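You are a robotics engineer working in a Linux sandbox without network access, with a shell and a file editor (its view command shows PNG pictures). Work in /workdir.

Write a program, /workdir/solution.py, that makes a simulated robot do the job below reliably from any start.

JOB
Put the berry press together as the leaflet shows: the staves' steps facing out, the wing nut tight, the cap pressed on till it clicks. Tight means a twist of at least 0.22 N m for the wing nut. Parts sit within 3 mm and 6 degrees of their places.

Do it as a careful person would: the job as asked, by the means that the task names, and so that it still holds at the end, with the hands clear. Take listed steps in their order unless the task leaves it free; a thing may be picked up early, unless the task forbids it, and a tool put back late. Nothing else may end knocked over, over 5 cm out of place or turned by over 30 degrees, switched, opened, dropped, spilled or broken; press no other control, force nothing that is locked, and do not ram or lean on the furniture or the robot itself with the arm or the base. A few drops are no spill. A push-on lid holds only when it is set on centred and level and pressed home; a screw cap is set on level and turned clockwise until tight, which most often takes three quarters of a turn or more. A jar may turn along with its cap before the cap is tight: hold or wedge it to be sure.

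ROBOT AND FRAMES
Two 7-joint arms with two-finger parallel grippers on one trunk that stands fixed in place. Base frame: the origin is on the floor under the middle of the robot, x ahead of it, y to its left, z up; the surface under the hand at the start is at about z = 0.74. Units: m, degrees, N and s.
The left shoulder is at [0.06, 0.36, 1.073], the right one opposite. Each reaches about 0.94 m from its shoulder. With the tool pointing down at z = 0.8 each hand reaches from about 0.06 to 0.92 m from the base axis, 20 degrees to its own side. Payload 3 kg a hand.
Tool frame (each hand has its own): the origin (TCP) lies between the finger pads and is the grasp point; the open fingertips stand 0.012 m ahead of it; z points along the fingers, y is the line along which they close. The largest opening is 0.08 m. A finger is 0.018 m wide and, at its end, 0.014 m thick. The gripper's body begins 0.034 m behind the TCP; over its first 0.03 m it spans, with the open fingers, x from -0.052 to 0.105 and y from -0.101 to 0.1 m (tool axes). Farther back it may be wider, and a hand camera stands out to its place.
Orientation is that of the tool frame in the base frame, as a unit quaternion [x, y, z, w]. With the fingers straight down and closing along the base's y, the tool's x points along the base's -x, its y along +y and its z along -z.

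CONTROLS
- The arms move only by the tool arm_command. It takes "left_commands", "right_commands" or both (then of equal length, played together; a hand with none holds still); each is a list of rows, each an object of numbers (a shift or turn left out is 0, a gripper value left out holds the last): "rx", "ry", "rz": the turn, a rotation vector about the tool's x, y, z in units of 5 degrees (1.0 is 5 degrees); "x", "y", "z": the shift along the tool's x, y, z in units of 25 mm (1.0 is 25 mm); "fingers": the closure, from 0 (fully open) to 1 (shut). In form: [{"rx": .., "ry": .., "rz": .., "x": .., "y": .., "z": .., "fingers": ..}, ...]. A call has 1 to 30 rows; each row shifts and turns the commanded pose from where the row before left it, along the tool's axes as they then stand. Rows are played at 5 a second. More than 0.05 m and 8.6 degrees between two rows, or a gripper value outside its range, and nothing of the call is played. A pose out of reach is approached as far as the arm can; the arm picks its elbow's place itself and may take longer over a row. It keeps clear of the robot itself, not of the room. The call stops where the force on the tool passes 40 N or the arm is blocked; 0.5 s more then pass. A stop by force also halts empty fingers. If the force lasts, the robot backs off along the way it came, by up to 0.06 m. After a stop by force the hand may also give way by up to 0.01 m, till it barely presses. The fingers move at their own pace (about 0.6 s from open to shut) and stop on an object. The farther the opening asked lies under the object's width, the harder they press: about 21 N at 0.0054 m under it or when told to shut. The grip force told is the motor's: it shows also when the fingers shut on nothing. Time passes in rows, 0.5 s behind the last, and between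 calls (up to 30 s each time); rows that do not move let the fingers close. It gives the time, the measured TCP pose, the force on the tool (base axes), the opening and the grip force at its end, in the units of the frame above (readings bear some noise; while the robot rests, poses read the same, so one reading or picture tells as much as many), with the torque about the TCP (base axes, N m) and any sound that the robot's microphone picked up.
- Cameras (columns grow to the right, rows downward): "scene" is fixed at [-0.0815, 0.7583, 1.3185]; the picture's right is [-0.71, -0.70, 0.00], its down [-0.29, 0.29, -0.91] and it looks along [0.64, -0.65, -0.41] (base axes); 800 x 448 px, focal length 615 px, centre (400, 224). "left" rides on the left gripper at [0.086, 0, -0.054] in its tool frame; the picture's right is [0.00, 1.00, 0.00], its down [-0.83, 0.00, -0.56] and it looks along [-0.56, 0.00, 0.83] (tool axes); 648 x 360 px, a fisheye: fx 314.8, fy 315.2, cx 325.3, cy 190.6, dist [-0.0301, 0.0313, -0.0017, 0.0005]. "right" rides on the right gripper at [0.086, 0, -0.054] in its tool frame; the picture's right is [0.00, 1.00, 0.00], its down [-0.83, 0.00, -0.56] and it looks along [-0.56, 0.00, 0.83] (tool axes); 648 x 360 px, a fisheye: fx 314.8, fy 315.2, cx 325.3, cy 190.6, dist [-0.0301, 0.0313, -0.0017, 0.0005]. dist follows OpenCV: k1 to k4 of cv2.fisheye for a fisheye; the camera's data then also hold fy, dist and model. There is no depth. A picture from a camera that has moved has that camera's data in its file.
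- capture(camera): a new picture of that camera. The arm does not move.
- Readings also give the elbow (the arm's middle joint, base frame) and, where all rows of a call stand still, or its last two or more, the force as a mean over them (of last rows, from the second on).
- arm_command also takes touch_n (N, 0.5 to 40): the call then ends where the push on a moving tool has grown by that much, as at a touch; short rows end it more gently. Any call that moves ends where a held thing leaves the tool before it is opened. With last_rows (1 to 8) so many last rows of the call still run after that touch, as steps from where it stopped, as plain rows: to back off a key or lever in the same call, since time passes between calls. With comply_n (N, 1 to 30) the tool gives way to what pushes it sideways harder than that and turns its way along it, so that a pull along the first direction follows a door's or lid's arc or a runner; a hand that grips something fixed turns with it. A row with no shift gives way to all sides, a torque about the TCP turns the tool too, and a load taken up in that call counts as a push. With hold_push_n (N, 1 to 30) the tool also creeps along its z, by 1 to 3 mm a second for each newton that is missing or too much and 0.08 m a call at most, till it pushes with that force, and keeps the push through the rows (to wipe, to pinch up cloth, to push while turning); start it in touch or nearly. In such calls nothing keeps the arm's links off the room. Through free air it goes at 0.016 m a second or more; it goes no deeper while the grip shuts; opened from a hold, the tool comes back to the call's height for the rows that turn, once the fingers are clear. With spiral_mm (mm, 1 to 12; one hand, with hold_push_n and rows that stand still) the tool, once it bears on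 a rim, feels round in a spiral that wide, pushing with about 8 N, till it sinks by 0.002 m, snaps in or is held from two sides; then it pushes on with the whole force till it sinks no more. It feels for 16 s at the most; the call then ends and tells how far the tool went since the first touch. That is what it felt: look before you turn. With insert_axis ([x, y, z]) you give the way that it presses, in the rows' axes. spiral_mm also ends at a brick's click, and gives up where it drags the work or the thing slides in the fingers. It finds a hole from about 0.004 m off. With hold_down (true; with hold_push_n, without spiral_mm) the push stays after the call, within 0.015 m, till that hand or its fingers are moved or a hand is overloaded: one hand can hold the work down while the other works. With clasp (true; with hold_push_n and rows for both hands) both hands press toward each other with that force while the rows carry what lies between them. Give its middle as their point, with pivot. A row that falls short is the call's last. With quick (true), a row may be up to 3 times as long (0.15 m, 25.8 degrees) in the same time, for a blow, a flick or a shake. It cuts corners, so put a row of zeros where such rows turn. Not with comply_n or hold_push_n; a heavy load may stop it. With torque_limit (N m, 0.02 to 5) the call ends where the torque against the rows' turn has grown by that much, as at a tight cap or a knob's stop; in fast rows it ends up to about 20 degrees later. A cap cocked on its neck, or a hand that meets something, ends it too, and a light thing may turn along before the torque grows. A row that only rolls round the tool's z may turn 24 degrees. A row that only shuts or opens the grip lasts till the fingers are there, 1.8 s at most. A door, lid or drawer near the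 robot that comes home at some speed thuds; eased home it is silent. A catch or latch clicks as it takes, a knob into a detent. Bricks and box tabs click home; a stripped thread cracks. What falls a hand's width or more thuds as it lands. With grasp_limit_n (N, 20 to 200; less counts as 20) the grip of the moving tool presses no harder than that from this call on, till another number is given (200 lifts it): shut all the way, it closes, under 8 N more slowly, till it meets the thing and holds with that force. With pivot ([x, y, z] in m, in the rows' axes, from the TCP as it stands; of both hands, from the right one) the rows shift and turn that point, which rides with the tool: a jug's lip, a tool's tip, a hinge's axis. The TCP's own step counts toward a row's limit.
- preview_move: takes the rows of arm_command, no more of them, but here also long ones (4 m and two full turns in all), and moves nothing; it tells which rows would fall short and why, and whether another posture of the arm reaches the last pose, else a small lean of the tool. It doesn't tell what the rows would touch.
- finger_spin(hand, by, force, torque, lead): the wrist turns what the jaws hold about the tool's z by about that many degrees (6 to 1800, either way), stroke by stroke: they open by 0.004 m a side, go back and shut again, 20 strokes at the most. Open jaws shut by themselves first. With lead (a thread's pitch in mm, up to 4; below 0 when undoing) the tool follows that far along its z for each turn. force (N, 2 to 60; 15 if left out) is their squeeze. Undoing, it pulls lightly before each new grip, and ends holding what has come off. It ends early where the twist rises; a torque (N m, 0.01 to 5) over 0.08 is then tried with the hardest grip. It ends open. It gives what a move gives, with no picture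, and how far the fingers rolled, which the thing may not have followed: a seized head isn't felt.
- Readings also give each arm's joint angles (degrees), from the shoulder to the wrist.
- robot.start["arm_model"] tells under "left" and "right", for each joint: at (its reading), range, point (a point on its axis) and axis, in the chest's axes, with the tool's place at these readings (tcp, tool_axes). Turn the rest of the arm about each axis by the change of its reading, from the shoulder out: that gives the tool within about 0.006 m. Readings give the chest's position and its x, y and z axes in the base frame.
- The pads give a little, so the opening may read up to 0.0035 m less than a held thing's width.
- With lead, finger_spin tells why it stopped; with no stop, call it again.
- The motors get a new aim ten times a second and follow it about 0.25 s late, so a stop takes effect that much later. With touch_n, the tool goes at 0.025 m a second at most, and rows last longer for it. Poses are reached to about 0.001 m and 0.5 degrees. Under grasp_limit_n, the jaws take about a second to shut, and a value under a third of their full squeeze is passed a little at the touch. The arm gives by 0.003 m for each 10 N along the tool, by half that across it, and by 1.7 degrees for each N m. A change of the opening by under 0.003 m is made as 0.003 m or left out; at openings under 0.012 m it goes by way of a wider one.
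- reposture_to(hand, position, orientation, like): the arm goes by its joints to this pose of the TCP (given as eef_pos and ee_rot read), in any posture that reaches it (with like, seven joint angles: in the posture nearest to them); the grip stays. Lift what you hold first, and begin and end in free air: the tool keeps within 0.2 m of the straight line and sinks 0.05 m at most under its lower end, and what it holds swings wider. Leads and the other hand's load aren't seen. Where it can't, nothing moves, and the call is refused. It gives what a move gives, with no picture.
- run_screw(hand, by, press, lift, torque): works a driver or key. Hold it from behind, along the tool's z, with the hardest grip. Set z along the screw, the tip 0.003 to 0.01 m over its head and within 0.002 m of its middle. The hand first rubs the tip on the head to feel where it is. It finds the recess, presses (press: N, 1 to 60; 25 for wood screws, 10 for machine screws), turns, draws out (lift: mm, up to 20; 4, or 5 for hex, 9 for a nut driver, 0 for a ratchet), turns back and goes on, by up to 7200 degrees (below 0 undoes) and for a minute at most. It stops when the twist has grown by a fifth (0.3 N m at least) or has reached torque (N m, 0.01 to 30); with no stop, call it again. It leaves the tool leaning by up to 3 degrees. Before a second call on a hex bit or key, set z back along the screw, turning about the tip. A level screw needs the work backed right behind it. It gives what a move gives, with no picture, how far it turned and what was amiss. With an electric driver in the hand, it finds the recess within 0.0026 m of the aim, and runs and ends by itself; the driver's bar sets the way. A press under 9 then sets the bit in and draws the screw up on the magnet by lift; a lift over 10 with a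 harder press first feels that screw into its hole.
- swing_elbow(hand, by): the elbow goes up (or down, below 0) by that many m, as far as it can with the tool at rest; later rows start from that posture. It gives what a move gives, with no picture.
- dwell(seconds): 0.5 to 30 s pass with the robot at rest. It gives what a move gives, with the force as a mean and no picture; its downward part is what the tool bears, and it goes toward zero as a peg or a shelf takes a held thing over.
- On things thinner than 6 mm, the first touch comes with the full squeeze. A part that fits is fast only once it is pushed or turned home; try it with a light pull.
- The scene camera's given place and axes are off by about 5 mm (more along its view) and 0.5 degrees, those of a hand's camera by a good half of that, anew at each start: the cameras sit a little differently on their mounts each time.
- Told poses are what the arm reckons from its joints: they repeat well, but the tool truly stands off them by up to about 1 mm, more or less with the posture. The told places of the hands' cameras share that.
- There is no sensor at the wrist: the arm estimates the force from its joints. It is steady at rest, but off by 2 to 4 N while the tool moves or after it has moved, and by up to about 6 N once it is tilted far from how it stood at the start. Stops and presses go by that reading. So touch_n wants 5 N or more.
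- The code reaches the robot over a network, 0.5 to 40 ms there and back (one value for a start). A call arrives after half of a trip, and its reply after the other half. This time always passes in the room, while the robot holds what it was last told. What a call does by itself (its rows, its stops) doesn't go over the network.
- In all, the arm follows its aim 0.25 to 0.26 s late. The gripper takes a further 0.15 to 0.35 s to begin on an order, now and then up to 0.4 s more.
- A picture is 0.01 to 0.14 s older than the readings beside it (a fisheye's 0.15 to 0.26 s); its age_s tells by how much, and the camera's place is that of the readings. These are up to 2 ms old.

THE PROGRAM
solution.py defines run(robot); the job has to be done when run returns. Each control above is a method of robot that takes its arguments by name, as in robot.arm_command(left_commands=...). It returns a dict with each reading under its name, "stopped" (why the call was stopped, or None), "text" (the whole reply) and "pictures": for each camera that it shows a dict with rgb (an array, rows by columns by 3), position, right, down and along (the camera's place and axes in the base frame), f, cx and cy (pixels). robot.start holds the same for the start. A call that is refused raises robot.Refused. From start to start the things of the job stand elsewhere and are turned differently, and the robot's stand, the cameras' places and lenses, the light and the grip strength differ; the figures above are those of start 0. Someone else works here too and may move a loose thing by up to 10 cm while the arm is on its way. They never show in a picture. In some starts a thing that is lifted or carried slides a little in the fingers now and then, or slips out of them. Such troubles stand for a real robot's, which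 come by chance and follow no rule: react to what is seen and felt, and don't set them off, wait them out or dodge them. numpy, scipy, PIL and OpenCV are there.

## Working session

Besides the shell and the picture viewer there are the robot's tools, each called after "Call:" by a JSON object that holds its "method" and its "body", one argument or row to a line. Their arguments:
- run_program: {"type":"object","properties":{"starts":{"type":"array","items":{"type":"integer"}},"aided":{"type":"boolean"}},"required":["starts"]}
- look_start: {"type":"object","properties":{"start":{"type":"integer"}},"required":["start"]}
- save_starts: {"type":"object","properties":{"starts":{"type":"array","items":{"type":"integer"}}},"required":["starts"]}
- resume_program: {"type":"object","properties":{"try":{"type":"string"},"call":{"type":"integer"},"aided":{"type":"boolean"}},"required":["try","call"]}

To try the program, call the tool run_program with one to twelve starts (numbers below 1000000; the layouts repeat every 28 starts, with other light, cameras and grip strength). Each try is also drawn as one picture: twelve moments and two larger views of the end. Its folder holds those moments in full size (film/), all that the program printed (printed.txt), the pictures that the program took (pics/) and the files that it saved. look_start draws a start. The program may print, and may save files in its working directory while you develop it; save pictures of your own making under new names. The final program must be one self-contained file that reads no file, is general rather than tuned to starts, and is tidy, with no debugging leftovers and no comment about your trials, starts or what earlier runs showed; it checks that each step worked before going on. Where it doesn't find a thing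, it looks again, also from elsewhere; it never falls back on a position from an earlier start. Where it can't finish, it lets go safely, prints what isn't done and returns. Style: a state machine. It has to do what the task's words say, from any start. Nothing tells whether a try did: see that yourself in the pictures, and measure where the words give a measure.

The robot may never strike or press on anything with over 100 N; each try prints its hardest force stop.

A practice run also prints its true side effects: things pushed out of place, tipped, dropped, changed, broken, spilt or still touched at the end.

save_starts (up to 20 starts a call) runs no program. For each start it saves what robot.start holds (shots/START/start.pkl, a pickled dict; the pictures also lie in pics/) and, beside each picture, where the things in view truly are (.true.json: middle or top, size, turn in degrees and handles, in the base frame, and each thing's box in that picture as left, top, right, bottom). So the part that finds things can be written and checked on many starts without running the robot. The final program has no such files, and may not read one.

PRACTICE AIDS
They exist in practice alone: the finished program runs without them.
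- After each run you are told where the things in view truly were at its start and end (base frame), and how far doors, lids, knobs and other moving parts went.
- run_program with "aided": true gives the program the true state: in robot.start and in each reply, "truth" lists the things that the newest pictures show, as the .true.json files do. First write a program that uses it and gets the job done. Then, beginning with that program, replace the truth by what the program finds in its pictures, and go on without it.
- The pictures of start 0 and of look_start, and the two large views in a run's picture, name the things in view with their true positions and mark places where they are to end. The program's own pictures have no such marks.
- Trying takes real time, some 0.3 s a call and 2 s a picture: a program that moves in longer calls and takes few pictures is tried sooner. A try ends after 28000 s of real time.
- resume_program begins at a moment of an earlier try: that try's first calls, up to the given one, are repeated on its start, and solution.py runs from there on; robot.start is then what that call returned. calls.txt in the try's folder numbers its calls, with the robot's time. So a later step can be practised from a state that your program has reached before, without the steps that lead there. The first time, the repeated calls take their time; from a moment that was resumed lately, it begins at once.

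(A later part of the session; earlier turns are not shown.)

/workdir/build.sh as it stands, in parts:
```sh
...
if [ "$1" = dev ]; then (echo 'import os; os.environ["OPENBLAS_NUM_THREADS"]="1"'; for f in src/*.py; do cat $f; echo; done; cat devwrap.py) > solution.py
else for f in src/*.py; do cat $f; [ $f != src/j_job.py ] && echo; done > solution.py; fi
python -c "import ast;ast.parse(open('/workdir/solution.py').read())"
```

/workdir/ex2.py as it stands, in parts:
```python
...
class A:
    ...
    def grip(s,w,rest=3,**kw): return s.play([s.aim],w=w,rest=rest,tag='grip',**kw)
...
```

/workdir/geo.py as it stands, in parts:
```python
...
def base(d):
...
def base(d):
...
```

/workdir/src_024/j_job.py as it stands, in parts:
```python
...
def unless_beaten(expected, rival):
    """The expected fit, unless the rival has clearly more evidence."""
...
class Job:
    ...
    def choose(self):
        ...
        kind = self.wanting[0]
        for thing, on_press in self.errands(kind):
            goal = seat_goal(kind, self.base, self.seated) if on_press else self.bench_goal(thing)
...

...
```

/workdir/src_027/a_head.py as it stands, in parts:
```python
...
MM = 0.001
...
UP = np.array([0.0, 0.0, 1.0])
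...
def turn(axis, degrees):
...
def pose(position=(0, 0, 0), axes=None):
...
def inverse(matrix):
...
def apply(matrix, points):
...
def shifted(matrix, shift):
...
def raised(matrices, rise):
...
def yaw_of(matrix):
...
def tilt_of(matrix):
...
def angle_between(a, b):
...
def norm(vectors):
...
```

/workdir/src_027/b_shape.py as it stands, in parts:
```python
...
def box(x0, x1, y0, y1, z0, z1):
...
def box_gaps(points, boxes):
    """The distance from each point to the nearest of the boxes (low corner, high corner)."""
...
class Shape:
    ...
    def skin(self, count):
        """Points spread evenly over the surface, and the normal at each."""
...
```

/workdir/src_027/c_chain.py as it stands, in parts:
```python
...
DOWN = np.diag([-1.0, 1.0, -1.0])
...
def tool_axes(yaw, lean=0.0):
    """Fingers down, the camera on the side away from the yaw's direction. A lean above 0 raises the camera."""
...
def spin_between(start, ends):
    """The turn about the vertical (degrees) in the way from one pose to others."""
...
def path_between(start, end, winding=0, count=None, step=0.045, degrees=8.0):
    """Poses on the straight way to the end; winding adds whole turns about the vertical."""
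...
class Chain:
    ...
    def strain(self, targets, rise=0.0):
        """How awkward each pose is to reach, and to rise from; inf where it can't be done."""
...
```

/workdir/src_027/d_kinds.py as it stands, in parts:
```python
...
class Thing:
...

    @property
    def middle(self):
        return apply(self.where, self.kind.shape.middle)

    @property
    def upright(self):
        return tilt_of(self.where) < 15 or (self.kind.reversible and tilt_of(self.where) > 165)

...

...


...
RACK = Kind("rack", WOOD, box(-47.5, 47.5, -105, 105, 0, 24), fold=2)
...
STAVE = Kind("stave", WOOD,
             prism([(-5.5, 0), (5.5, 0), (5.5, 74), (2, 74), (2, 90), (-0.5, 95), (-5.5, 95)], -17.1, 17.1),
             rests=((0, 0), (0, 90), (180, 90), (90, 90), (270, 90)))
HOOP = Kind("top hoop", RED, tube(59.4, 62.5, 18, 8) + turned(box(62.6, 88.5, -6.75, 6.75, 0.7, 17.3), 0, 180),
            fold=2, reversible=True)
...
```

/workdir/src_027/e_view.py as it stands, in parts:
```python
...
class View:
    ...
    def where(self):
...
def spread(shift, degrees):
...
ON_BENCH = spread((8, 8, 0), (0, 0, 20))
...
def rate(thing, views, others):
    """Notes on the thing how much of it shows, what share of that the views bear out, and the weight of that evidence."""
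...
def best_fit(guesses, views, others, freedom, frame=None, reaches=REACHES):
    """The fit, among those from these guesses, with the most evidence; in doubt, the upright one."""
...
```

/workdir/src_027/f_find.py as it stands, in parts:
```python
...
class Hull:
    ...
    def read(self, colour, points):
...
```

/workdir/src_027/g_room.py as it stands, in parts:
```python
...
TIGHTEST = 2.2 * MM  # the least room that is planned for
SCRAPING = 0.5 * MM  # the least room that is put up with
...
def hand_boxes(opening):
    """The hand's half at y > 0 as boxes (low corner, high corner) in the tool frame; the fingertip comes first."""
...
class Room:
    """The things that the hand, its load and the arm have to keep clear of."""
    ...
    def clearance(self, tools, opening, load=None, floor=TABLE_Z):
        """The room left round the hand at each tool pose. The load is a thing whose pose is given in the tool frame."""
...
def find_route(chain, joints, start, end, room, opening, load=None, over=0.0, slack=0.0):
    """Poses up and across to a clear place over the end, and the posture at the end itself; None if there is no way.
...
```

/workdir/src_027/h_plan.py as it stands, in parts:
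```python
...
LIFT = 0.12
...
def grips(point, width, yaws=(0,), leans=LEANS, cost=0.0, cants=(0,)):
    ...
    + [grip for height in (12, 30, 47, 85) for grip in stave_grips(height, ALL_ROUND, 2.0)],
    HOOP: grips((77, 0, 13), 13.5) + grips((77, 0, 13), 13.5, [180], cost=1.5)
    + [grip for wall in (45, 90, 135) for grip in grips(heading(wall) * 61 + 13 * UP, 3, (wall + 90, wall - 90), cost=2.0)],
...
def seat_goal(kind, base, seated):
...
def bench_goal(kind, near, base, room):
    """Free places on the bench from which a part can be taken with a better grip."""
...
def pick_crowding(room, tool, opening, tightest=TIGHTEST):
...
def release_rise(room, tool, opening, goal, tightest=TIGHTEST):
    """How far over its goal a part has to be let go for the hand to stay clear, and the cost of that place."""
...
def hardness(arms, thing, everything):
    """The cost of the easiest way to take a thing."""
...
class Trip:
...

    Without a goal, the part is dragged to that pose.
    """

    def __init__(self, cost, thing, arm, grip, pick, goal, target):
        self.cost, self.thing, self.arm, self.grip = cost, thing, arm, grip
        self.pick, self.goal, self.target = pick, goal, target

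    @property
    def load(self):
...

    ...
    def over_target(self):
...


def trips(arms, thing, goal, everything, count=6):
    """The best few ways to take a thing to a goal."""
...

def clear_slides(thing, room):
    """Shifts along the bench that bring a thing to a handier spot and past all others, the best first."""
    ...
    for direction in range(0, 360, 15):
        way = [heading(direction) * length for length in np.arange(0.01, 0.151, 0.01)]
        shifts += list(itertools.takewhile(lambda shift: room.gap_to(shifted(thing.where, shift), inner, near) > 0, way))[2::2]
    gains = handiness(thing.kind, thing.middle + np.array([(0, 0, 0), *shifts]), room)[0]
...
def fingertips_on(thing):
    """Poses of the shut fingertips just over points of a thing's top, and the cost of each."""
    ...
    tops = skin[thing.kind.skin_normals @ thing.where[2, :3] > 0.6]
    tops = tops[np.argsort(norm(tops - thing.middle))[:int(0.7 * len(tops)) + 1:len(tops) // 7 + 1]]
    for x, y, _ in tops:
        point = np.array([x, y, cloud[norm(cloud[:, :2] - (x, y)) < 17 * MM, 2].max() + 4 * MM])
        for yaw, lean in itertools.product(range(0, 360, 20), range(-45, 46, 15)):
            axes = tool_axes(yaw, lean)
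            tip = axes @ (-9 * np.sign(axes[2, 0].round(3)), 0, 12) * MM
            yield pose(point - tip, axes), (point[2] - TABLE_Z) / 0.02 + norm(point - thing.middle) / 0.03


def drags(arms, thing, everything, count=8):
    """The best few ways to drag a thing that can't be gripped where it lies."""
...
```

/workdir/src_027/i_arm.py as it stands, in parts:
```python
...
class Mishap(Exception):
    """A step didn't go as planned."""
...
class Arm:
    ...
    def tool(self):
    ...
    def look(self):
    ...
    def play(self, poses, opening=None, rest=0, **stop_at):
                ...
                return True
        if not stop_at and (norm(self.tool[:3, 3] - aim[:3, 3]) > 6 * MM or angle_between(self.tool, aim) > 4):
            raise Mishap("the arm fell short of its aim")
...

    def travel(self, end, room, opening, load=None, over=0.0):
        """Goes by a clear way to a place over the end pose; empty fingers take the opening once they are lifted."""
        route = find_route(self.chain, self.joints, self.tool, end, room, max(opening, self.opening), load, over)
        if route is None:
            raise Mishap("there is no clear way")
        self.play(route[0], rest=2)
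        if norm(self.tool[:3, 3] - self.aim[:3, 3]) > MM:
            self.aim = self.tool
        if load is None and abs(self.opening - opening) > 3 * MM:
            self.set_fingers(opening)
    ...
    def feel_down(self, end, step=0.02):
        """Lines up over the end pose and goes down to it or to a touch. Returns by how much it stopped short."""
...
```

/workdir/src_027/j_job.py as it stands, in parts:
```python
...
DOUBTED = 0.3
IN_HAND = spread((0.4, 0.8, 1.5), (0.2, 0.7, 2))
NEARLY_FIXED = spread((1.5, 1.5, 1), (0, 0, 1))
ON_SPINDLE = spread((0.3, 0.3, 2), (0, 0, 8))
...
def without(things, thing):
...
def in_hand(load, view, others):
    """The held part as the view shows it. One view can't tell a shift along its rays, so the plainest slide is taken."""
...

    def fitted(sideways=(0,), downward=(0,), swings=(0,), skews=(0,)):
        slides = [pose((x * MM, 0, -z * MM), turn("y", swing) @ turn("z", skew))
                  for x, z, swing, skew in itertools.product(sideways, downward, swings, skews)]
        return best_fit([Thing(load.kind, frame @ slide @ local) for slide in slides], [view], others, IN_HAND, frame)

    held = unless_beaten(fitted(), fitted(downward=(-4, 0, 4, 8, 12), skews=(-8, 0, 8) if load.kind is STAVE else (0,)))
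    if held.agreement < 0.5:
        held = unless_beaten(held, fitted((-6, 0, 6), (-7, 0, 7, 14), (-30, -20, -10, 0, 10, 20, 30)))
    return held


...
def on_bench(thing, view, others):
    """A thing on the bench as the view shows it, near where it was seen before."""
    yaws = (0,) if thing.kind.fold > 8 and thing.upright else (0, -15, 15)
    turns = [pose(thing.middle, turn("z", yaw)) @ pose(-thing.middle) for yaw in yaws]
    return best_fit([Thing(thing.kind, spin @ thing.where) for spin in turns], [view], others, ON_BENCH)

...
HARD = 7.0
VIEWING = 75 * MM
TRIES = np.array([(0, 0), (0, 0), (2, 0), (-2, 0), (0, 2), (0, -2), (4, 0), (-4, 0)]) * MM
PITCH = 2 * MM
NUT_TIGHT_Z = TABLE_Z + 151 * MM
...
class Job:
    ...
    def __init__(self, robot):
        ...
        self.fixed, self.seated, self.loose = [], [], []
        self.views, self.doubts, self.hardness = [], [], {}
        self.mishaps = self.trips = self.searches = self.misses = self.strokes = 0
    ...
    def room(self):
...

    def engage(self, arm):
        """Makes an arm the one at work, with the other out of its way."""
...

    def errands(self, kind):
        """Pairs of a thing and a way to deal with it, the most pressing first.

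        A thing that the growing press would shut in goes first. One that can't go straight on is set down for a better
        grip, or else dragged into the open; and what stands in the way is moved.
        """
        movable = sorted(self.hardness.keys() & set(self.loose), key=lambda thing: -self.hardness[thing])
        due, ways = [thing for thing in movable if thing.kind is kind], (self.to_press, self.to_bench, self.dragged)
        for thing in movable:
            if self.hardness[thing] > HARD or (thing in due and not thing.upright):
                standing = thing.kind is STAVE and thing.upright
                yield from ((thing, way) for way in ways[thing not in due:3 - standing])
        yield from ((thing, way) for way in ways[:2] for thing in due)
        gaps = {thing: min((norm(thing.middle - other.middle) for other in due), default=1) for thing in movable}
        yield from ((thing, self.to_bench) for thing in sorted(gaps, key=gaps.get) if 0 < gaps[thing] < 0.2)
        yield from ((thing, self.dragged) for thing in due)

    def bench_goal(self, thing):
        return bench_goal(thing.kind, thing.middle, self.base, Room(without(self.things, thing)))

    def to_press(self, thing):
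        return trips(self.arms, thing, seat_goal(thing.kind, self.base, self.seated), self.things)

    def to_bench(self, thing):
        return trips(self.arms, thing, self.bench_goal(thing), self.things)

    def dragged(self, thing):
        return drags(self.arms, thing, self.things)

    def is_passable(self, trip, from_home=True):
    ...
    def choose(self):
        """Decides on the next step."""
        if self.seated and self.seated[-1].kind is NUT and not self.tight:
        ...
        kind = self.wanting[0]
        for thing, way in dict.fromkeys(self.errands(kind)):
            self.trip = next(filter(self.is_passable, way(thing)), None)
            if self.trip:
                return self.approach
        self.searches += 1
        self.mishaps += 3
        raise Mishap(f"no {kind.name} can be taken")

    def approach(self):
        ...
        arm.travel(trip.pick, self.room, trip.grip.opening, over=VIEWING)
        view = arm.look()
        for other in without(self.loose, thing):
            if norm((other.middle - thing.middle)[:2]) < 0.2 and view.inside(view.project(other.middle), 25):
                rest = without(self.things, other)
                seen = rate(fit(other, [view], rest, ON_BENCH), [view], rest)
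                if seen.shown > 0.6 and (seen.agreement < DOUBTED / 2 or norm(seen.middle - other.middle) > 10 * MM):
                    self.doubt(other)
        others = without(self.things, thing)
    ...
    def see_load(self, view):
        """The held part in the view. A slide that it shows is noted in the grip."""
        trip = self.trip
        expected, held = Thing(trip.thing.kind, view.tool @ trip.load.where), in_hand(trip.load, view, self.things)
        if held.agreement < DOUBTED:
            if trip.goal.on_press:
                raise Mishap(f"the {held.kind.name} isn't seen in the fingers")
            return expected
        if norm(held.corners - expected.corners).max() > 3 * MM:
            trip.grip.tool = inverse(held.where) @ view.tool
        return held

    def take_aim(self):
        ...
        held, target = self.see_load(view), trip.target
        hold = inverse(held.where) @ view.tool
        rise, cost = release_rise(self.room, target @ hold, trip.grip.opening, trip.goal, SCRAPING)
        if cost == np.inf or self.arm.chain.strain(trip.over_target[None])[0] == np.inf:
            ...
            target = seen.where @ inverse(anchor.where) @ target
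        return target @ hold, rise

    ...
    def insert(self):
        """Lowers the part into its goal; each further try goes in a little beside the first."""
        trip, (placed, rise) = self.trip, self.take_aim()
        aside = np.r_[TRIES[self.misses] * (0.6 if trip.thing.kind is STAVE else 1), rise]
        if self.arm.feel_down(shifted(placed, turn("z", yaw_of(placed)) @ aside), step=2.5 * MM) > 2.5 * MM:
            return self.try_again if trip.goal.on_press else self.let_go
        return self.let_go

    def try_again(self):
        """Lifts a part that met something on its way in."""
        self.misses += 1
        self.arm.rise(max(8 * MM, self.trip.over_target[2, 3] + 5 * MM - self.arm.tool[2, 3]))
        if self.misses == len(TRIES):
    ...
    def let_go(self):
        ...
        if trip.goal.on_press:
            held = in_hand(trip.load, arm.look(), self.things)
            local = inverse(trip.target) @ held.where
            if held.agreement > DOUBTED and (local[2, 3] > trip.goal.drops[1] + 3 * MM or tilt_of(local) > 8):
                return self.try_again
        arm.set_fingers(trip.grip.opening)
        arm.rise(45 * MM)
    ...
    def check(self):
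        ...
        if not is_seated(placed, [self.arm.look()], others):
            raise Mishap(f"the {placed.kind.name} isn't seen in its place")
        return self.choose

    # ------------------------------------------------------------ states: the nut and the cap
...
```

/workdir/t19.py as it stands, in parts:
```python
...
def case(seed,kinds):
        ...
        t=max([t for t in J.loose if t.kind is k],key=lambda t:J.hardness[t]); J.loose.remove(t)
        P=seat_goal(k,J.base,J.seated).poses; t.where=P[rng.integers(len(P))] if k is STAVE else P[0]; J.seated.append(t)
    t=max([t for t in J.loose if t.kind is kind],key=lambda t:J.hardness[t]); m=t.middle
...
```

```bash
cd /workdir; python - <<'E'
import re
def sub(f,a,b):
    s=open(f).read(); assert s.count(a)==1,(f,a,s.count(a)); open(f,'w').write(s.replace(a,b))
sub('src/d_kinds.py','box(62.6, 88.5, -6.75, 6.75, 0.7, 17.3)','box(62.6, 87.3, -7, 7, 1, 17.2)')
sub('src/h_plan.py','grips((77, 0, 13), 13.5) + grips((77, 0, 13), 13.5, [180], cost=1.5)','grips((77, 0, 13), 14) + grips((77, 0, 13), 14, [180], cost=1.5)')
J='src/j_job.py'
sub(J,'''NEARLY_FIXED =''','''SWUNG = spread((1.5, 0.8, 3), (0.2, 5, 2))
NEARLY_FIXED =''')
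sub(J,'''    def fitted(sideways=(0,), downward=(0,), swings=(0,), skews=(0,)):
        slides = [pose((x * MM, 0, -z * MM), turn("y", swing) @ turn("z", skew))
                  for x, z, swing, skew in itertools.product(sideways, downward, swings, skews)]
        return best_fit([Thing(load.kind, frame @ slide @ local) for slide in slides], [view], others, IN_HAND, frame)

    held = unless_beaten(fitted(), fitted(downward=(-4, 0, 4, 8, 12), skews=(-8, 0, 8) if load.kind is STAVE else (0,)))
    if held.agreement < 0.5:
        held = unless_beaten(held, fitted((-6, 0, 6), (-7, 0, 7, 14), (-30, -20, -10, 0, 10, 20, 30)))
    return held
''','''    def fitted(freedom, downward=(0,), swings=(0,), skews=(0,)):
        slides = [pose((0, 0, -z * MM), turn("y", swing) @ turn("z", skew))
                  for z, swing, skew in itertools.product(downward, swings, skews)]
        return best_fit([Thing(load.kind, frame @ slide @ local) for slide in slides], [view], others, freedom, frame)

    plain, skews = fitted(IN_HAND), (-8, 0, 8) if load.kind is STAVE else (0,)
    held = unless_beaten(plain, fitted(IN_HAND, (-4, 0, 4, 8, 12), skews=skews))
    if plain.agreement < 0.5:
        held = unless_beaten(held, fitted(SWUNG, (-8, -3, 2, 7, 13), range(-30, 31, 10)))
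    return held


def is_hidden(thing, view, others):
    """Whether the others hide much of what the view would show of a thing."""
    return rate(thing, [view], others).shown <= 0.7 * rate(thing, [view], []).shown
''')
sub(J,'''    yaws = (0,) if thing.kind.fold > 8 and thing.upright else (0, -15, 15)
    turns = [pose(thing.middle, turn("z", yaw)) @ pose(-thing.middle) for yaw in yaws]
''','''    if thing.kind.fold > 8 and thing.upright:
        return best_fit([thing], [view], others, ON_BENCH * (1, 1, 1, 0, 0, 0))
    turns = [pose(thing.middle, turn("z", yaw)) @ pose(-thing.middle) for yaw in (0, -15, 15)]
''')
sub(J,'''        """The held part in the view. A slide that it shows is noted in the grip."""
        trip = self.trip
        expected, held = Thing(trip.thing.kind, view.tool @ trip.load.where), in_hand(trip.load, view, self.things)
        if held.agreement < DOUBTED:
            if trip.goal.on_press:
                raise Mishap(f"the {held.kind.name} isn't seen in the fingers")
            return expected
        if norm(held.corners - expected.corners).max() > 3 * MM:
            trip.grip.tool = inverse(held.where) @ view.tool
        return held
''','''        """The held part as the view shows it, or else as it was last seen. A slide is noted in the grip."""
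        trip = self.trip
        expected = Thing(trip.thing.kind, view.tool @ trip.load.where)
        if not is_hidden(expected, view, self.things):
            held = in_hand(trip.load, view, self.things)
            if held.agreement > DOUBTED:
                trip.hold = inverse(held.where) @ view.tool
                if norm(held.corners - expected.corners).max() > 3 * MM:
                    trip.grip.tool = trip.hold
            elif trip.goal.on_press:
                raise Mishap(f"the {held.kind.name} isn't seen in the fingers")
        return Thing(expected.kind, view.tool @ inverse(trip.hold))
''')
sub(J,'''        hold = inverse(held.where) @ view.tool
        rise, cost = release_rise(self.room, target @ hold, trip.grip.opening, trip.goal, SCRAPING)''','''        rise, cost = release_rise(self.room, target @ trip.hold, trip.grip.opening, trip.goal, SCRAPING)''')
sub(J,"return target @ hold, rise","return target @ trip.hold, rise")
sub(J,'''        trip, (placed, rise) = self.trip, self.take_aim()
        aside = np.r_[TRIES[self.misses] * (0.6 if trip.thing.kind is STAVE else 1), rise]
        if self.arm.feel_down(shifted(placed, turn("z", yaw_of(placed)) @ aside), step=2.5 * MM) > 2.5 * MM:
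            return self.try_again if trip.goal.on_press else self.let_go
        return self.let_go
''','''        trip, arm, (placed, rise) = self.trip, self.arm, self.take_aim()
        aside = np.r_[TRIES[self.misses] * (0.6 if trip.thing.kind is STAVE else 1), rise]
        short = arm.feel_down(shifted(placed, turn("z", yaw_of(placed)) @ aside), step=2.5 * MM)
        if 2.5 * MM < short < trip.goal.hover - rise - WELL_IN:  # it only rubbed, and the hand has given way
            short = arm.feel_down(raised(arm.aim, -short), step=2.5 * MM)
        return self.try_again if short > 2.5 * MM and trip.goal.on_press else self.let_go
''')
sub(J,"VIEWING = 75 * MM\n","VIEWING = 75 * MM\nWELL_IN = 14 * MM\n")
sub(J,'''"""Lifts a part that met something on its way in."""''','''"""Lifts a part that met something on its way in, till the camera has a clear view of it."""''')
sub(J,"self.trip.over_target[2, 3] + 5 * MM","self.trip.over_target[2, 3] + 45 * MM")
sub(J,'''            held = in_hand(trip.load, arm.look(), self.things)
            local = inverse(trip.target) @ held.where
            if held.agreement > DOUBTED and (local[2, 3] > trip.goal.drops[1] + 3 * MM or tilt_of(local) > 8):
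                return self.try_again
''','''            view = arm.look()
            if not is_hidden(Thing(trip.thing.kind, view.tool @ trip.load.where), view, self.things):
                held = in_hand(trip.load, view, self.things)
                local = inverse(trip.target) @ held.where
                if held.agreement > DOUBTED and (local[2, 3] > trip.goal.drops[1] + 3 * MM or tilt_of(local) > 8):
                    return self.try_again
''')
# vary after repeated failures
sub(J,"self.views, self.doubts, self.hardness = [], [], {}","self.views, self.doubts, self.tried, self.hardness = [], [], [], {}")
sub(J,'''        for thing, way in dict.fromkeys(self.errands(kind)):
            self.trip = next(filter(self.is_passable, way(thing)), None)
            if self.trip:
                return self.approach
''','''        for thing, way in dict.fromkeys(self.errands(kind)):
            options = sorted(way(thing), key=lambda trip: trip.cost + 2 * max(0, sum(map(trip.is_like, self.tried)) - 1))
            self.trip = next(filter(self.is_passable, options), None)
            if self.trip:
                self.tried.append(self.trip)
                return self.approach
''')
sub(J,'"""Decides on the next step."""','"""Decides on the next step. A way that has come to nothing twice is less liked."""')
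sub(J,"seat_goal(thing.kind, self.base, self.seated), self.things)","seat_goal(thing.kind, self.base, self.seated), self.things, self.choices)")
sub(J,"self.bench_goal(thing), self.things)","self.bench_goal(thing), self.things, self.choices)")
sub(J,"drags(self.arms, thing, self.things)","drags(self.arms, thing, self.things, self.choices)")
sub(J,'''    def engage(self, arm):''','''    @property
    def choices(self):
        """How many ways to weigh for a trip: more of them while nothing gets onto the press."""
        return 6 + 2 * len(self.tried)

    def engage(self, arm):''')
sub(J,'''isn't seen in its place")
''','''isn't seen in its place")
        self.tried = []
''')
H='src/h_plan.py'
sub(H,"def trips(arms, thing, goal, everything, count=6):","def trips(arms, thing, goal, everything, count):")
sub(H,"def drags(arms, thing, everything, count=8):","def drags(arms, thing, everything, count):")
sub(H,'''    Without a goal, the part is dragged to that pose.
''','''    Without a goal, the part is dragged to that pose. Hold is the grip's pose as it was last seen.
''')
sub(H,'''        self.pick, self.goal, self.target = pick, goal, target
''','''        self.pick, self.goal, self.target, self.hold = pick, goal, target, grip.tool

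    def is_like(self, other):
        return (self.thing.kind is other.thing.kind and self.arm is other.arm and self.grip.width == other.grip.width
                and angle_between(self.pick, other.pick) < 10 and norm((self.target - other.target)[:3, 3]) < 0.02)
''')
A='src/i_arm.py'
sub(A,'''        route = find_route(self.chain, self.joints, self.tool, end, room, max(opening, self.opening), load, over)
''','''        self.settle()
        route = find_route(self.chain, self.joints, self.tool, end, room, max(opening, self.opening), load, over)
''')
sub(A,'''        if norm(self.tool[:3, 3] - self.aim[:3, 3]) > MM:
            self.aim = self.tool
''','''        self.settle()
''')
sub(A,'''    def travel(self''','''    def settle(self):
        """After a stop the aim is known only roughly; a free tool shows where it is."""
        if norm(self.tool[:3, 3] - self.aim[:3, 3]) > MM or angle_between(self.tool, self.aim) > 0.5:
            self.aim = self.tool

    def travel(self''')
sub(A,"> 6 * MM or angle_between(self.tool, aim) > 4","> 10 * MM or angle_between(self.tool, aim) > 4")
s=open('t9.py').read().replace("J.seated.append(t)","J.seated.append(t); J.tried=[]"); open('t9.py','w').write(s)
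E
./build.sh dev; python t19.py s 6,37,11 & python t19.py s 20,40,24; wait
```

```text
20 8 stav [775.  32. 745.] t90 STUCK 5
6 4 stav [994. 317. 745.] t90 (sta:r w34)|(sta:l w34)|(sta:r w34)|(sta:l w8 )|STUCK 17
40 5 stav [824.  23. 745.] t90 (sta:l w34)|(sta:l w34)|(sta:l w34)|STUCK 17
37 2 stav [993. 394. 757.] t90 (sta:l w34)|(sta:r w34)|(sta:l w34)|(sta:l w34)|(sta:l w34)|(sta:r w34)|STUCK 24
24 4 stav [840. 177. 757.] t90 DRAG:l l15 [15. 26.]|(sta:l w34)|(sta:l w34)|(sta:l w34)|(sta:l w34)|STUCK 21
11 2 stav [782.  11. 745.] t90 (sta:l w34)|(sta:l w34)|(sta:l w34)|(sta:l w34)|(sta:r w34)|(sta:r w34)|STUCK 45
```

```bash
cd /workdir; python - <<'E'
def sub(f,a,b):
    s=open(f).read(); assert s.count(a)==1,(f,a,s.count(a)); open(f,'w').write(s.replace(a,b))
sub('src/h_plan.py','''
    def is_like(self, other):
        return (self.thing.kind is other.thing.kind and self.arm is other.arm and self.grip.width == other.grip.width
                and angle_between(self.pick, other.pick) < 10 and norm((self.target - other.target)[:3, 3]) < 0.02)
''','''        self.ends = (pick, target @ grip.tool)

    def is_like(self, other):
        """Whether the same hand begins or ends both trips alike."""
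        return self.arm is other.arm and any(angle_between(a, b) < 10 and norm((a - b)[:3, 3]) < 10 * MM
                                             for a, b in zip(self.ends, other.ends))
''')
E
cat > w11.py <<'E'
exec(open('t19.py').read().split("if __name__=='__main__':\n    kinds")[0])
import collections
def who(T,opening,things):
    out=[]
    for t in things:
        L=apply(inverse(T)@t.where,t.kind.cloud); L[:,1]=abs(L[:,1]); B=hand_boxes(opening)
        g=[box_gaps(L,B[k:k+1]).min()-t.kind.berth for k in range(len(B))]
        if min(g)<.0022: out.append((t.kind.name[:4],int(np.argmin(g))))
    return out
for seed in map(int,sys.argv[1].split(',')):
    J,t,n=case(seed,[STAVE]); b=J.base.where[:3,3]; print(seed,n,'base',b*1000,'leaf',(J.fixed[1].where[:3,3]-b)*1000,yaw_of(J.fixed[1].where).__round__(),'ends',(apply(t.where,[(0,0,0),(0,0,.095)])-b).ravel()*1000)
    rng=np.random.default_rng(0); skin=apply(t.where,t.kind.skin); tops=skin[t.kind.skin_normals@t.where[2,:3]>.6]
    Rs=Rotation.random(30000,1).as_matrix(); Rs=Rs[Rs[:,2,2]<-.35]; T=np.tile(np.eye(4),(len(Rs),1,1)); T[:,:3,:3]=Rs
    P=tops[rng.integers(len(tops),size=len(Rs))]+.004*UP
    tips=np.stack([-9*np.sign(Rs[:,2,0]),-7*np.sign(Rs[:,2,1])*np.minimum(1,abs(Rs[:,2,1])*10),12+0*Rs[:,2,0]],1)*MM
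    T[:,:3,3]=P-np.einsum('nij,nj->ni',Rs,tips)
    ok=Room([]).clearance(T,0.)>TIGHTEST; T=T[ok]
    S=np.array([a.chain.strain(T,.05) for a in J.arms]); T=T[S.min(0)<np.inf]; S=S[:,S.min(0)<np.inf]
    others=without(J.things,t); room=Room([*J.fixed,*J.seated]); G=room.clearance(T,0.) if len(T) else np.zeros(0)
    print('  reach',len(T),'clear',(G>TIGHTEST).sum(),'touch',(G>0).sum())
    for k in np.argsort(-G)[:4]:
        R=T[k,:3,:3]; print('   ',f'g{G[k]*1000:.1f}',(T[k,:3,3]-b)*1000,'yaw',round(spin_between(pose(axes=DOWN),T[k])),'lean',np.degrees(np.arcsin(R[2,0])).round(),'cant',np.degrees(np.arcsin(R[2,1])).round(),S[:,k],who(T[k],0,others),pick_crowding(room,T[k],0.).__round__(1))
E
python w11.py 6,37,11 > o1.txt & python w11.py 20,40,24; wait; cat o1.txt
```

```text
20 8 base [679.55  -1.04 740.  ] leaf [208.5   24.68   0.  ] -1 ends [ 47.57  31.54   5.5  142.52  34.5    5.5 ]
  reach 1997 clear 17 touch 18
    g8.8 [146.14  44.19  25.44] yaw -172 lean 6.0 cant 19.0 [1.63  inf] [] 0.3
    g7.8 [123.44  44.03  31.29] yaw -124 lean -34.0 cant 15.0 [4.03  inf] [] 0.5
    g7.2 [117.36  35.53  31.39] yaw -136 lean -26.0 cant 23.0 [2.36  inf] [] 0.6
    g5.8 [120.64  46.27  28.45] yaw -162 lean 4.0 cant 7.0 [0.57  inf] [] 0.9
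40 5 base [679.04  50.72 740.  ] leaf [197.46  26.19   0.  ] 2 ends [122.31 -69.62   5.5  167.14  14.14   5.5 ]
  reach 1115 clear 24 touch 31
    g13.2 [121.29 -57.94  30.58] yaw 139 lean -15.0 cant -20.0 [inf 1.9] [] 0.1
    g12.7 [159.24 -49.61  30.33] yaw 162 lean 11.0 cant -26.0 [ inf 2.23] [] 0.1
    g11.8 [120.44 -57.99  28.9 ] yaw 163 lean -0.0 cant -27.0 [ inf 1.73] [] 0.1
    g11.4 [110.08 -54.27  28.45] yaw 137 lean -5.0 cant -7.0 [ inf 3.06] [] 0.1
24 4 base [729.29 100.32 740.  ] leaf [194.12  74.33   0.  ] 3 ends [113.42 124.36  17.1  108.93  29.46  17.1 ]
  reach 2229 clear 654 touch 722
    g25.0 [110.21  80.45  52.31] yaw -156 lean -4.0 cant 17.0 [1.09  inf] [] 0.0
    g25.0 [116.83 118.3   54.69] yaw 82 lean 34.0 cant -20.0 [2.64  inf] [] 0.0
    g25.0 [121.86  82.63  53.31] yaw -22 lean -10.0 cant -23.0 [2.66  inf] [] 0.0
    g25.0 [121.98  79.31  53.2 ] yaw -24 lean -10.0 cant -20.0 [2.56  inf] [] 0.0
6 4 base [730.48 -49.18 740.  ] leaf [198.47  20.03   0.  ] 0 ends [216.02 363.05   5.5  310.87 368.36   5.5 ]
  reach 0 clear 0 touch 0
37 2 base [679.34  -0.12 740.  ] leaf [203.91   0.11   0.  ] 0 ends [333.29 350.81  17.1  293.41 437.03  17.1 ]
  reach 0 clear 0 touch 0
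11 2 base [680.76 -50.55 740.  ] leaf [173.61  22.54   0.  ] 4 ends [ 54.6   51.55   5.5  147.43  71.72   5.5 ]
  reach 1957 clear 16 touch 28
    g10.8 [136.32  79.21  29.68] yaw -1 lean -5.0 cant -28.0 [1.75  inf] [('stav', 6)] 0.2
    g8.7 [110.49  77.18  29.3 ] yaw -142 lean 3.0 cant 29.0 [1.72  inf] [('rack', 3), ('stav', 3)] 0.3
    g7.9 [130.64  83.52  29.09] yaw -132 lean 4.0 cant 16.0 [0.83  inf] [('stav', 3)] 0.4
    g7.3 [104.22  59.65  29.26] yaw -156 lean -3.0 cant 26.0 [1.64  inf] [('rack', 4), ('stav', 3)] 0.5
```

```bash
cd /workdir; python - <<'E'
def sub(f,a,b):
    s=open(f).read(); assert s.count(a)==1,(f,a,s.count(a)); open(f,'w').write(s.replace(a,b))
H='src/h_plan.py'
sub(H,'''        for yaw, lean in itertools.product(range(0, 360, 20), range(-45, 46, 15)):
            axes = tool_axes(yaw, lean)
            tip = axes @ (-9 * np.sign(axes[2, 0].round(3)), 0, 12) * MM
''','''        for yaw, lean, cant in itertools.product(range(0, 360, 20), range(-45, 46, 15), range(-24, 25, 12)):
            axes = tool_axes(yaw, lean) @ turn("x", cant)
            tip = axes @ np.r_[(-9, -14) * np.sign(axes[2, :2].round(3)), 12] * MM
''')
sub(H,"np.arange(0.01, 0.151, 0.01)]","np.arange(0.01, 0.26, 0.01)]")
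sub(H,"way))[2::2]","way))[2::3]")
J='src/j_job.py'
s=open(J).read(); a=s.index('        movable = sorted(self.hardness'); b=s.index('    def bench_goal(self')
s=s[:a]+'''        movable = sorted(self.hardness.keys() & set(self.loose), key=lambda thing: -self.hardness[thing])
        due = [thing for thing in movable if thing.kind is kind]

        def moves(things):
            return [(thing, self.to_press) for thing in things if thing in due] + [(thing, self.to_bench) for thing in things]

        def rescues(thing):
            gaps = {other: norm(thing.middle - other.middle) for other in without(movable, thing)}
            neighbours = [other for other in sorted(gaps, key=gaps.get) if gaps[other] < 0.17]
            standing = thing.kind is STAVE and thing.upright
            return moves([thing]) + [(thing, self.dragged)] * (not standing) + moves(neighbours)

        pressing = [thing for thing in movable if self.hardness[thing] > HARD or (thing in due and not thing.upright)]
        errands = sum(map(rescues, pressing), []) + moves(due) + sum(map(rescues, due), [])
        return dict.fromkeys(errands + [(thing, self.dragged) for thing in due])

'''+s[b:]
s=s.replace("in dict.fromkeys(self.errands(kind)):","in self.errands(kind):")
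open(J,'w').write(s)
E
python t19.py s 11,24 > o1.txt & python t19.py s 20,40; wait; cat o1.txt
```

```text
20 8 stav [775.  32. 745.] t90 DRAG:l l12 [16. 58.]|DRAG:l l0 [-87.  23.]|(pre-STAGE)|DRAG:l l0 [-104.   60.]|STAGE90:r w34 l90 z12 c13.8|STAGE0:r w34 l50 z62 c7.4|r w34 l0 z98 c3.3 39
40 5 stav [824.  23. 745.] t90 DRAG:r l28 [-16. -58.]|DRAG:r l12 [-208. -120.]|STAGE90:r w34 l90 z62 c12.6|STAGE0:r w34 l45 z92 c6.1|(sta:l w34)|l w34 l0 z98 c3.2 30
11 2 stav [782.  11. 745.] t90 (sta:l w34)|(sta:l w34)|(sta:l w34)|(sta:l w34)|(sta:r w34)|(sta:r w34)|STUCK 83
24 4 stav [840. 177. 757.] t90 DRAG:l l12 [-8. 29.]|STAGE90:l w11 l90 z30 c14.7|r w8 l45 z92 c8.0 8
```

```bash
cd /workdir; cat > w12.py <<'E'
exec(open('w11.py').read().split("for seed in")[0])
J,t,n=case(int(sys.argv[1]),[STAVE]); b=J.base.where[:3,3]
for x in J.loose: 
    if norm(x.middle-t.middle)<.25: print(x.kind.name,(x.middle-b)*1000,round(yaw_of(x.where)))
J.loose=[x for x in J.loose if x is t or x.kind is RACK]
room,others=J.room,Room(without(J.things,t)); S=clear_slides(t,others); print([(round(g,2),(s[:2]*1000).round().tolist()) for g,s in S])
tools,costs=map(np.array,zip(*fingertips_on(t))); 
for a in J.arms:
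    c=costs+a.chain.strain(tools,LIFT); ok=[k for k in np.argsort(c) if c[k]<np.inf and pick_crowding(room,tools[k],0.)<np.inf]; print(len(ok))
    for k in ok[:5]:
        print((tools[k,:3,3]-b)*1000,round(spin_between(pose(axes=DOWN),tools[k])),np.degrees(np.arcsin(tools[k,2,:2])),[who(shifted(tools[k],s),0,without(J.things,t)) for g,s in S[-4:]])
E
python w12.py 11
```

```text
rack [ 55.72 271.3   12.  ] 0
stave [-54.4 212.   47.5] 107
stave [101.01  61.64   5.5 ] 12
stave [-124.17  138.53   47.5 ] -58
stave [ 63.82 134.75  47.5 ] -102
spacer [169.52 299.64  12.  ] 23
[(np.float64(0.4), [-232.0, -62.0]), (np.float64(0.33), [-203.0, -54.0]), (np.float64(0.27), [-174.0, -47.0]), (np.float64(0.21), [-145.0, -39.0]), (np.float64(0.15), [-116.0, -31.0]), (np.float64(0.14), [-64.0, 64.0]), (np.float64(0.14), [-30.0, 52.0]), (np.float64(0.12), [-78.0, 45.0]), (np.float64(0.1), [8.0, 29.0]), (np.float64(0.1), [-87.0, -23.0]), (np.float64(0.09), [-42.0, 42.0]), (np.float64(0.09), [0.0, 30.0]), (np.float64(0.08), [-16.0, 58.0]), (np.float64(0.07), [-8.0, 29.0]), (np.float64(0.06), [15.0, 26.0]), (np.float64(0.05), [-15.0, 26.0]), (np.float64(0.05), [-52.0, 30.0]), (np.float64(0.04), [-60.0, 0.0]), (np.float64(0.04), [-58.0, -16.0]), (np.float64(0.04), [-58.0, 16.0]), (np.float64(0.04), [0.0, 60.0])]
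6
[101.46  54.98  31.66] -160 [ 0. 24.] [[('base', 0), ('sock', 0), ('stav', 0)], [('base', 0), ('sock', 0), ('stav', 0)], [('base', 0), ('sock', 2), ('stav', 3), ('rack', 3)], [('rack', 3)]]
[120.34  56.42  31.66] -140 [ 0. 24.] [[('base', 0), ('stav', 4)], [('base', 0), ('sock', 0), ('stav', 2)], [('base', 0), ('stav', 5)], [('rack', 3)]]
[100.48  53.53  33.42] -137 [-15.    23.13] [[('base', 0), ('sock', 0), ('stav', 0)], [('base', 0), ('sock', 0), ('stav', 0)], [('base', 0)], [('leaf', 8), ('rack', 3)]]
[116.67  53.55  33.42] -23 [-15.   -23.13] [[('base', 0), ('sock', 0), ('stav', 1)], [('base', 0), ('sock', 0), ('stav', 0)], [('base', 0), ('stav', 3), ('rack', 3)], []]
[119.02  47.21  33.42] -23 [-15.   -23.13] [[('base', 0), ('sock', 0), ('stav', 0)], [('base', 0), ('sock', 0), ('stav', 0)], [('base', 0), ('sock', 2), ('stav', 3), ('rack', 3)], [('leaf', 4)]]
0
```

```bash
cd /workdir; python - <<'E'
J='src/j_job.py'
s=open(J).read(); a=s.index('    def errands(self'); b=s.index('    def bench_goal(self')
s=s[:a]+'''    def errands(self, kind):
        """Pairs of a thing and a way to deal with it, the most pressing first.

        A thing that the growing press would shut in goes first. One that can't go straight on is set down for a better
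        grip, or else dragged into the open, or else its neighbours are moved away.
        """
        def ways(thing):
            gaps = {other: norm(thing.middle - other.middle) for other in without(movable, thing)}
            standing = thing.kind is STAVE and thing.upright
            return ([(thing, self.to_press)] * (thing in due) + [(thing, self.to_bench)]
                    + [(thing, self.dragged)] * (not standing)
                    + [(other, self.to_bench) for other in sorted(gaps, key=gaps.get) if gaps[other] < 0.17])

        movable = sorted((thing for thing in self.loose if thing in self.hardness), key=self.hardness.get, reverse=True)
        due = [thing for thing in movable if thing.kind is kind]
        pressing = [thing for thing in movable if self.hardness[thing] > HARD or (thing in due and not thing.upright)]
        return dict.fromkeys(itertools.chain(*map(ways, pressing), [(thing, self.to_press) for thing in due],
                                             *map(ways, due), [(thing, self.dragged) for thing in due]))

'''+s[b:]
open(J,'w').write(s)
E
(timeout 570 python t19.py s 11,0,1,2,3,4,5,7,8,9,10,12,13,14,15,16,17,18,19,21,22,23 > o1.txt &  timeout 570 python t19.py o 0 40 > o2.txt; wait); cat o1.txt o2.txt | cut -c1-200
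```

```text
11 2 stav [782.  11. 745.] t90 (sta-STAGE)|(sta:l w34)|(sta:l w34)|(sta:l w34)|(sta:r w34)|(sta:r w34)|(sta:r w34)|STUCK 97
0 7 stav [696. 502. 757.] t90 STAGE90:l w11 l90 z62 c13.3|r w8 l45 z92 c8.6 4
1 4 stav [646. 143. 757.] t90 STAGE90:r w11 l90 z62 c13.9|r w8 l60 z85 c11.4 4
2 7 stav [ 445. -215.  745.] t90 STAGE0:r w34 l50 z62 c7.2|r w34 l0 z98 c3.3 9
3 7 stav [689. 101. 757.] t90 (was-DRAG:)|r w8 l45 z92 c9.7 6
4 6 stav [856. 381. 745.] t90 STAGE0:l w34 l60 z85 c9.9|l w34 l0 z92 c0.9 5
5 6 stav [812. 466. 745.] t90 STAGE90:l w34 l90 z62 c12.7|STAGE0:r w34 l60 z62 c7.4|(sta:r w34)|(sta:l w34)|l w34 l0 z98 c3.4 20
7 8 stav [642. 248. 745.] t90 STAGE90:l w34 l90 z12 c14.1|STAGE0:l w34 l45 z92 c6.1|l w34 l0 z98 c4.0 10
8 6 stav [449.  86. 757.] t90 r w8 l45 z92 c10.8 3
9 4 stav [554. 360. 757.] t90 l w8 l60 z85 c11.1 1
10 7 stav [601. 432. 745.] t90 STAGE0:l w34 l45 z92 c6.1|l w34 l0 z98 c3.5 9
12 5 stav [590. 254. 745.] t90 STAGE90:l w34 l90 z30 c13.6|STAGE0:r w34 l50 z62 c7.2|r w34 l0 z92 c0.8 10
13 8 stav [495. 100. 745.] t90 STAGE90:r w34 l90 z62 c12.8|STAGE0:r w34 l45 z92 c6.3|l w34 l0 z98 c3.2 14
14 2 stav [587. 288. 757.] t90 l w8 l50 z85 c10.2 1
15 8 stav [689. 482. 745.] t90 (was-DRAG:)|STAGE0:l w34 l60 z30 c8.7|r w34 l0 z98 c3.4 12
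16 5 stav [828.  96. 745.] t90 DRAG:l l15 [-30.  52.]|(sta-STAGE)|STAGE90:l w34 l110 z12 c16.8|STAGE0:l w34 l50 z62 c7.2|r w34 l0 z92 c1.7 21
17 6 stav [843. 329. 745.] t90 STAGE90:l w34 l80 z62 c13.5|STAGE0:r w34 l50 z62 c7.2|(sta:r w34)|(sta:l w34)|r w34 l0 z98 c3.8 20
18 8 stav [631. 430. 757.] t90 STAGE0:l w11 l60 z30 c12.4|r w34 l0 z98 c3.3 9
19 5 stav [440. 160. 745.] t90 r w34 l60 z62 c8.8 1
21 3 stav [805. -70. 757.] t90 DRAG:r l12 [-208. -120.]|r w8 l45 z92 c8.1 5
22 7 stav [528. 465. 757.] t90 STAGE0:l w8 l45 z92 c7.2|l w34 l0 z98 c3.3 6
23 1 stav [464. -91. 757.] t90 STAGE90:l w11 l90 z62 c13.3|l w11 l60 z30 c12.1 5
0 14 wing [ 676. -411.  750.] t0 r w32 l12 z16 c1.5 1
1 11 spac [821. 265. 764.] t90 DRAG:l l0 [  0. 240.]|l w48 l50 z13 c12.9 4
2 14 wing [ 480. -345.  750.] t180 STAGE120:r w68 l150 z3 c19.5|r w68 l50 z13 c8.7 3
3 14 wing [ 685. -433.  750.] t0 r w32 l0 z16 c0.3 1
4 14 wing [ 415. -193.  750.] t180 STAGE120:l w68 l150 z3 c19.5|r w68 l50 z13 c8.8 4
5 13 wash [ 532. -249.  744.] t0 r w38 l0 z14 c1.7 2
6 11 spac [574. 128. 752.] t0 (spa:l w48)|r w48 l0 z25 c0.9 8
7 15 cap [ 807. -502.  749.] t0 r w22 l0 z14 c1.9 2
8 14 wing [ 470. -249.  750.] t180 STAGE120:r w68 l150 z3 c19.4|l w68 l50 z13 c8.8 3
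9 10 pres [602. 146. 766.] t0 l w32 l0 z54 c2.1 8
10 14 wing [ 600. -443.  756.] t90 r w68 l60 z13 c9.0 0
11 0 sock [ 412. -177.  752.] t0 r w18 l40 z21 c8.3 2
12 13 wash [ 759. -283.  744.] t0 r w38 l12 z15 c2.6 1
13 15 cap [ 782. -473.  749.] t0 r w22 l0 z14 c1.9 2
14 9 top  [ 801. -449.  749.] t0 r w14 l0 z14 c3.2 1
15 15 cap [ 511. -312.  749.] t180 STAGE110:r w22 l150 z1 c19.1|r w22 l45 z14 c8.5 2
16 11 spac [518. 303. 752.] t0 l w48 l0 z25 c2.6 5
17 14 wing [358.  18. 750.] t0 l w32 l0 z16 c0.9 1
18 15 cap [ 563. -385.  751.] t90 r w22 l45 z14 c8.9 0
19 13 wash [ 427. -319.  744.] t0 r w38 l0 z14 c2.3 2
20 15 cap [545. -93. 749.] t0 r w22 l0 z14 c1.9 6
21 10 pres [639. 201. 766.] t180 DRAG:l l0 [-116.   31.]|STUCK 7
22 14 wing [ 615. -487.  750.] t180 STAGE120:r w68 l140 z3 c19.5|l w68 l50 z13 c8.8 3
23 0 sock [ 470. -210.  804.] t90 DRAG:r l0 [  8. -29.]|STUCK 7
24 10 pres [464.  28. 768.] t126 DRAG:l l0 [ 62. 232.]|STUCK 5
25 11 spac [870. 279. 752.] t0 l w48 l12 z25 c3.2 4
26 15 cap [ 576. -503.  751.] t90 r w22 l45 z14 c8.4 0
27 0 sock [ 477. -187.  804.] t90 DRAG:r l0 [  0. -30.]|(was-DRAG:)|STUCK 13
28 13 wash [ 627. -280.  744.] t0 r w38 l0 z14 c1.2 2
29 15 cap [ 650. -274.  749.] t180 STAGE110:r w22 l150 z1 c19.0|r w22 l45 z14 c8.9 2
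30 0 sock [ 518. -185.  752.] t0 (sta-STAGE)|r w18 l40 z21 c8.3 5
31 11 spac [646. 177. 752.] t0 l w48 l0 z25 c2.1 7
32 15 cap [ 625. -130.  749.] t180 STAGE110:r w22 l150 z1 c19.0|r w22 l45 z14 c8.6 5
33 15 cap [ 602. -277.  749.] t180 STAGE110:r w22 l150 z1 c19.1|r w22 l45 z14 c9.0 3
34 0 sock [ 498. -346.  752.] t0 r w18 l40 z21 c8.3 1
35 0 sock [ 386. -148.  752.] t180 STAGE180:l w18 l180 z4 c25.0|STAGE180:l w18 l180 z4 c25.1|STAGE180:l w18 l180 z4 c25.4|STAGE180:l w18 l180 z4 c25.4|STAGE180:r w18 l180 z4 c25.8|STAGE180:r w18 l180 
36 10 pres [484.  69. 766.] t180 DRAG:l l0 [  47. -174.]|STUCK 7
37 9 top  [ 876. -319.  749.] t0 r w14 l0 z14 c3.1 1
38 9 top  [ 881. -401.  749.] t0 r w14 l0 z14 c3.5 1
39 15 cap [ 464. -429.  751.] t90 r w22 l45 z14 c8.4 0
```

```bash
cd /workdir; cat >> w12.py <<'E'
print([desc(p)+str(bool(J.is_passable(p))) for p in J.dragged(t)])
a=J.arms[0]; c=costs+a.chain.strain(tools,LIFT); ok=[k for k in np.argsort(c) if c[k]<np.inf and pick_crowding(room,tools[k],0.)<np.inf]
for k in ok:
    print([( (s[:2]*1000).round().tolist(),round(others.clearance(path_between(tools[k],shifted(tools[k],s),step=.015),0.).min()*1000,1)) for g,s in S if others.clearance(shifted(tools[k],s)[None],0.)[0]>.002])
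E
python w12.py 11 | tail -7
```

```text
[]
[]
[([-64.0, 64.0], np.float64(0.0))]
[([-64.0, 64.0], np.float64(0.0))]
[([-16.0, 58.0], np.float64(0.0)), ([0.0, 60.0], np.float64(0.0))]
[]
[]
```

```bash
cd /workdir; python - <<'E'
def sub(f,a,b):
    s=open(f).read(); assert s.count(a)==1,(f,a,s.count(a)); open(f,'w').write(s.replace(a,b))
sub('src/h_plan.py','''    tops = tops[np.argsort(norm(tops - thing.middle))[:int(0.7 * len(tops)) + 1:len(tops) // 7 + 1]]
    for x, y, _ in tops:
''','''    for x, y, _ in tops[np.argsort(norm(tops - thing.middle))[::len(tops) // 14 + 1]]:
''')
E
(timeout 570 python t19.py s 11,48,49,50,51,52,53,54,55,56,57,58,59,60,61,62,63,64,65,66,67,68,69,70,71 > o1.txt &  timeout 570 python t19.py s 72 104 > o2.txt; wait); grep -c . o1.txt o2.txt; cat o1.txt o2.txt | grep -E "STUCK|LOOP|DRAG" | cut -c1-220
```

```text
o1.txt:14
o2.txt:32
11 2 stav [782.  11. 745.] t90 (sta-STAGE)|DRAG:l l12 [-30.  52.]|DRAG:l l0 [-87.  23.]|DRAG:r l0 [-29.   8.]|(sta-STAGE)|DRAG:l l0 [-45.  78.]|STAGE90:l w34 l90 z62 c14.0|STAGE90:l w34 l90 z62 c12.6|STAGE90:l w34 l80 z6
48 2 stav [887. 278. 757.] t90 DRAG:l l15 [-16. -58.]|DRAG:l l15 [  0. -60.]|(sta-STAGE)|DRAG:l l19 [-15.  26.]|(sta:l w34)|(sta:l w34)|(sta:l w34)|(sta:l w34)|(sta:l w34)|(sta:l w34)|LOOP 124
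49 1 stav [779. -54. 745.] t90 DRAG:r l0 [-120. -208.]|r w34 l40 z62 c7.9 7
51 4 stav [650. 215. 745.] t90 (was-DRAG:)|DRAG:l l0 [-45. -78.]|STAGE90:l w34 l90 z62 c12.7|STAGE0:l w34 l50 z62 c7.5|r w34 l0 z92 c0.7 33
53 7 stav [846. -32. 757.] t90 DRAG:r l28 [-148. -148.]|STAGE0:r w8 l45 z92 c7.4|l w34 l0 z98 c3.5 16
54 3 stav [979. 389. 757.] t90 (sta-STAGE)|DRAG:l l50 [-21.  21.]|(sta:r w34)|(sta:l w34)|STAGE90:l w11 l130 z12 c20.1|STAGE0:l w11 l60 z62 c9.1|(sta:r w34)|l w34 l0 z98 c3.4 37
56 3 stav [765.  44. 745.] t90 DRAG:l l0 [30. 52.]|STAGE90:l w34 l90 z30 c15.3|r w34 l40 z47 c12.5 17
60 2 stav [886. 323. 757.] t90 DRAG:l l15 [-23. -87.]|(sta-STAGE)|DRAG:l l12 [ -8. -29.]|(sta:l w34)|(sta:l w34)|(sta:l w34)|(sta:l w34)|(sta:l w34)|(sta:l w34)|STUCK 66
75 6 stav [528. -27. 757.] t90 (was-DRAG:)|STAGE90:r w11 l90 z12 c14.5|r w8 l60 z85 c11.5 11
76 5 stav [800.  87. 757.] t90 DRAG:l l0 [-85.  85.]|(sta-STAGE)|STAGE90:l w11 l80 z62 c14.4|r w8 l50 z85 c10.3 15
77 1 stav [795. 142. 757.] t90 DRAG:l l0 [ 15. -26.]|(sta-STAGE)|DRAG:l l0 [-8. 29.]|STAGE90:l w11 l90 z30 c18.4|STAGE90:l w11 l100 z12 c15.6|l w8 l45 z92 c8.8 26
79 1 stav [792.   9. 757.] t90 DRAG:l l0 [-150.    0.]|DRAG:l l0 [-58.  16.]|STAGE90:r w11 l100 z62 c14.5|r w8 l45 z92 c9.0 20
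85 6 stav [820.  35. 757.] t90 DRAG:l l19 [-45.  78.]|STAGE90:l w11 l90 z62 c14.3|l w8 l45 z92 c10.1 9
87 5 stav [589. 347. 745.] t90 (was-DRAG:)|STAGE90:l w34 l130 z85 c19.9|STAGE0:r w34 l50 z62 c7.2|r w34 l0 z98 c3.3 19
91 6 stav [694.  25. 745.] t90 (sta-STAGE)|(spa-STAGE)|(sta:l w34)|(sta:l w34)|STUCK 36
92 4 stav [873. 285. 745.] t90 DRAG:l l15 [-62. 232.]|l w34 l50 z62 c7.2 7
95 4 stav [748.  22. 745.] t90 DRAG:l l0 [-78.  45.]|STAGE90:r w34 l90 z30 c16.3|STAGE0:r w34 l50 z62 c7.5|r w34 l0 z92 c0.9 20
99 8 stav [581. 384. 757.] t90 (was-DRAG:)|STAGE90:l w11 l90 z62 c13.4|STAGE0:l w8 l45 z92 c7.4|l w34 l0 z98 c3.4 16
102 4 stav [866. 370. 745.] t90 DRAG:l l15 [  0. 150.]|STAGE90:l w34 l80 z62 c13.6|STAGE0:l w34 l50 z62 c7.5|(sta:r w34)|(sta:l w34)|(sta:l w34)|(sta:l w8 )|l w34 l24 z98 c7.7 35
```

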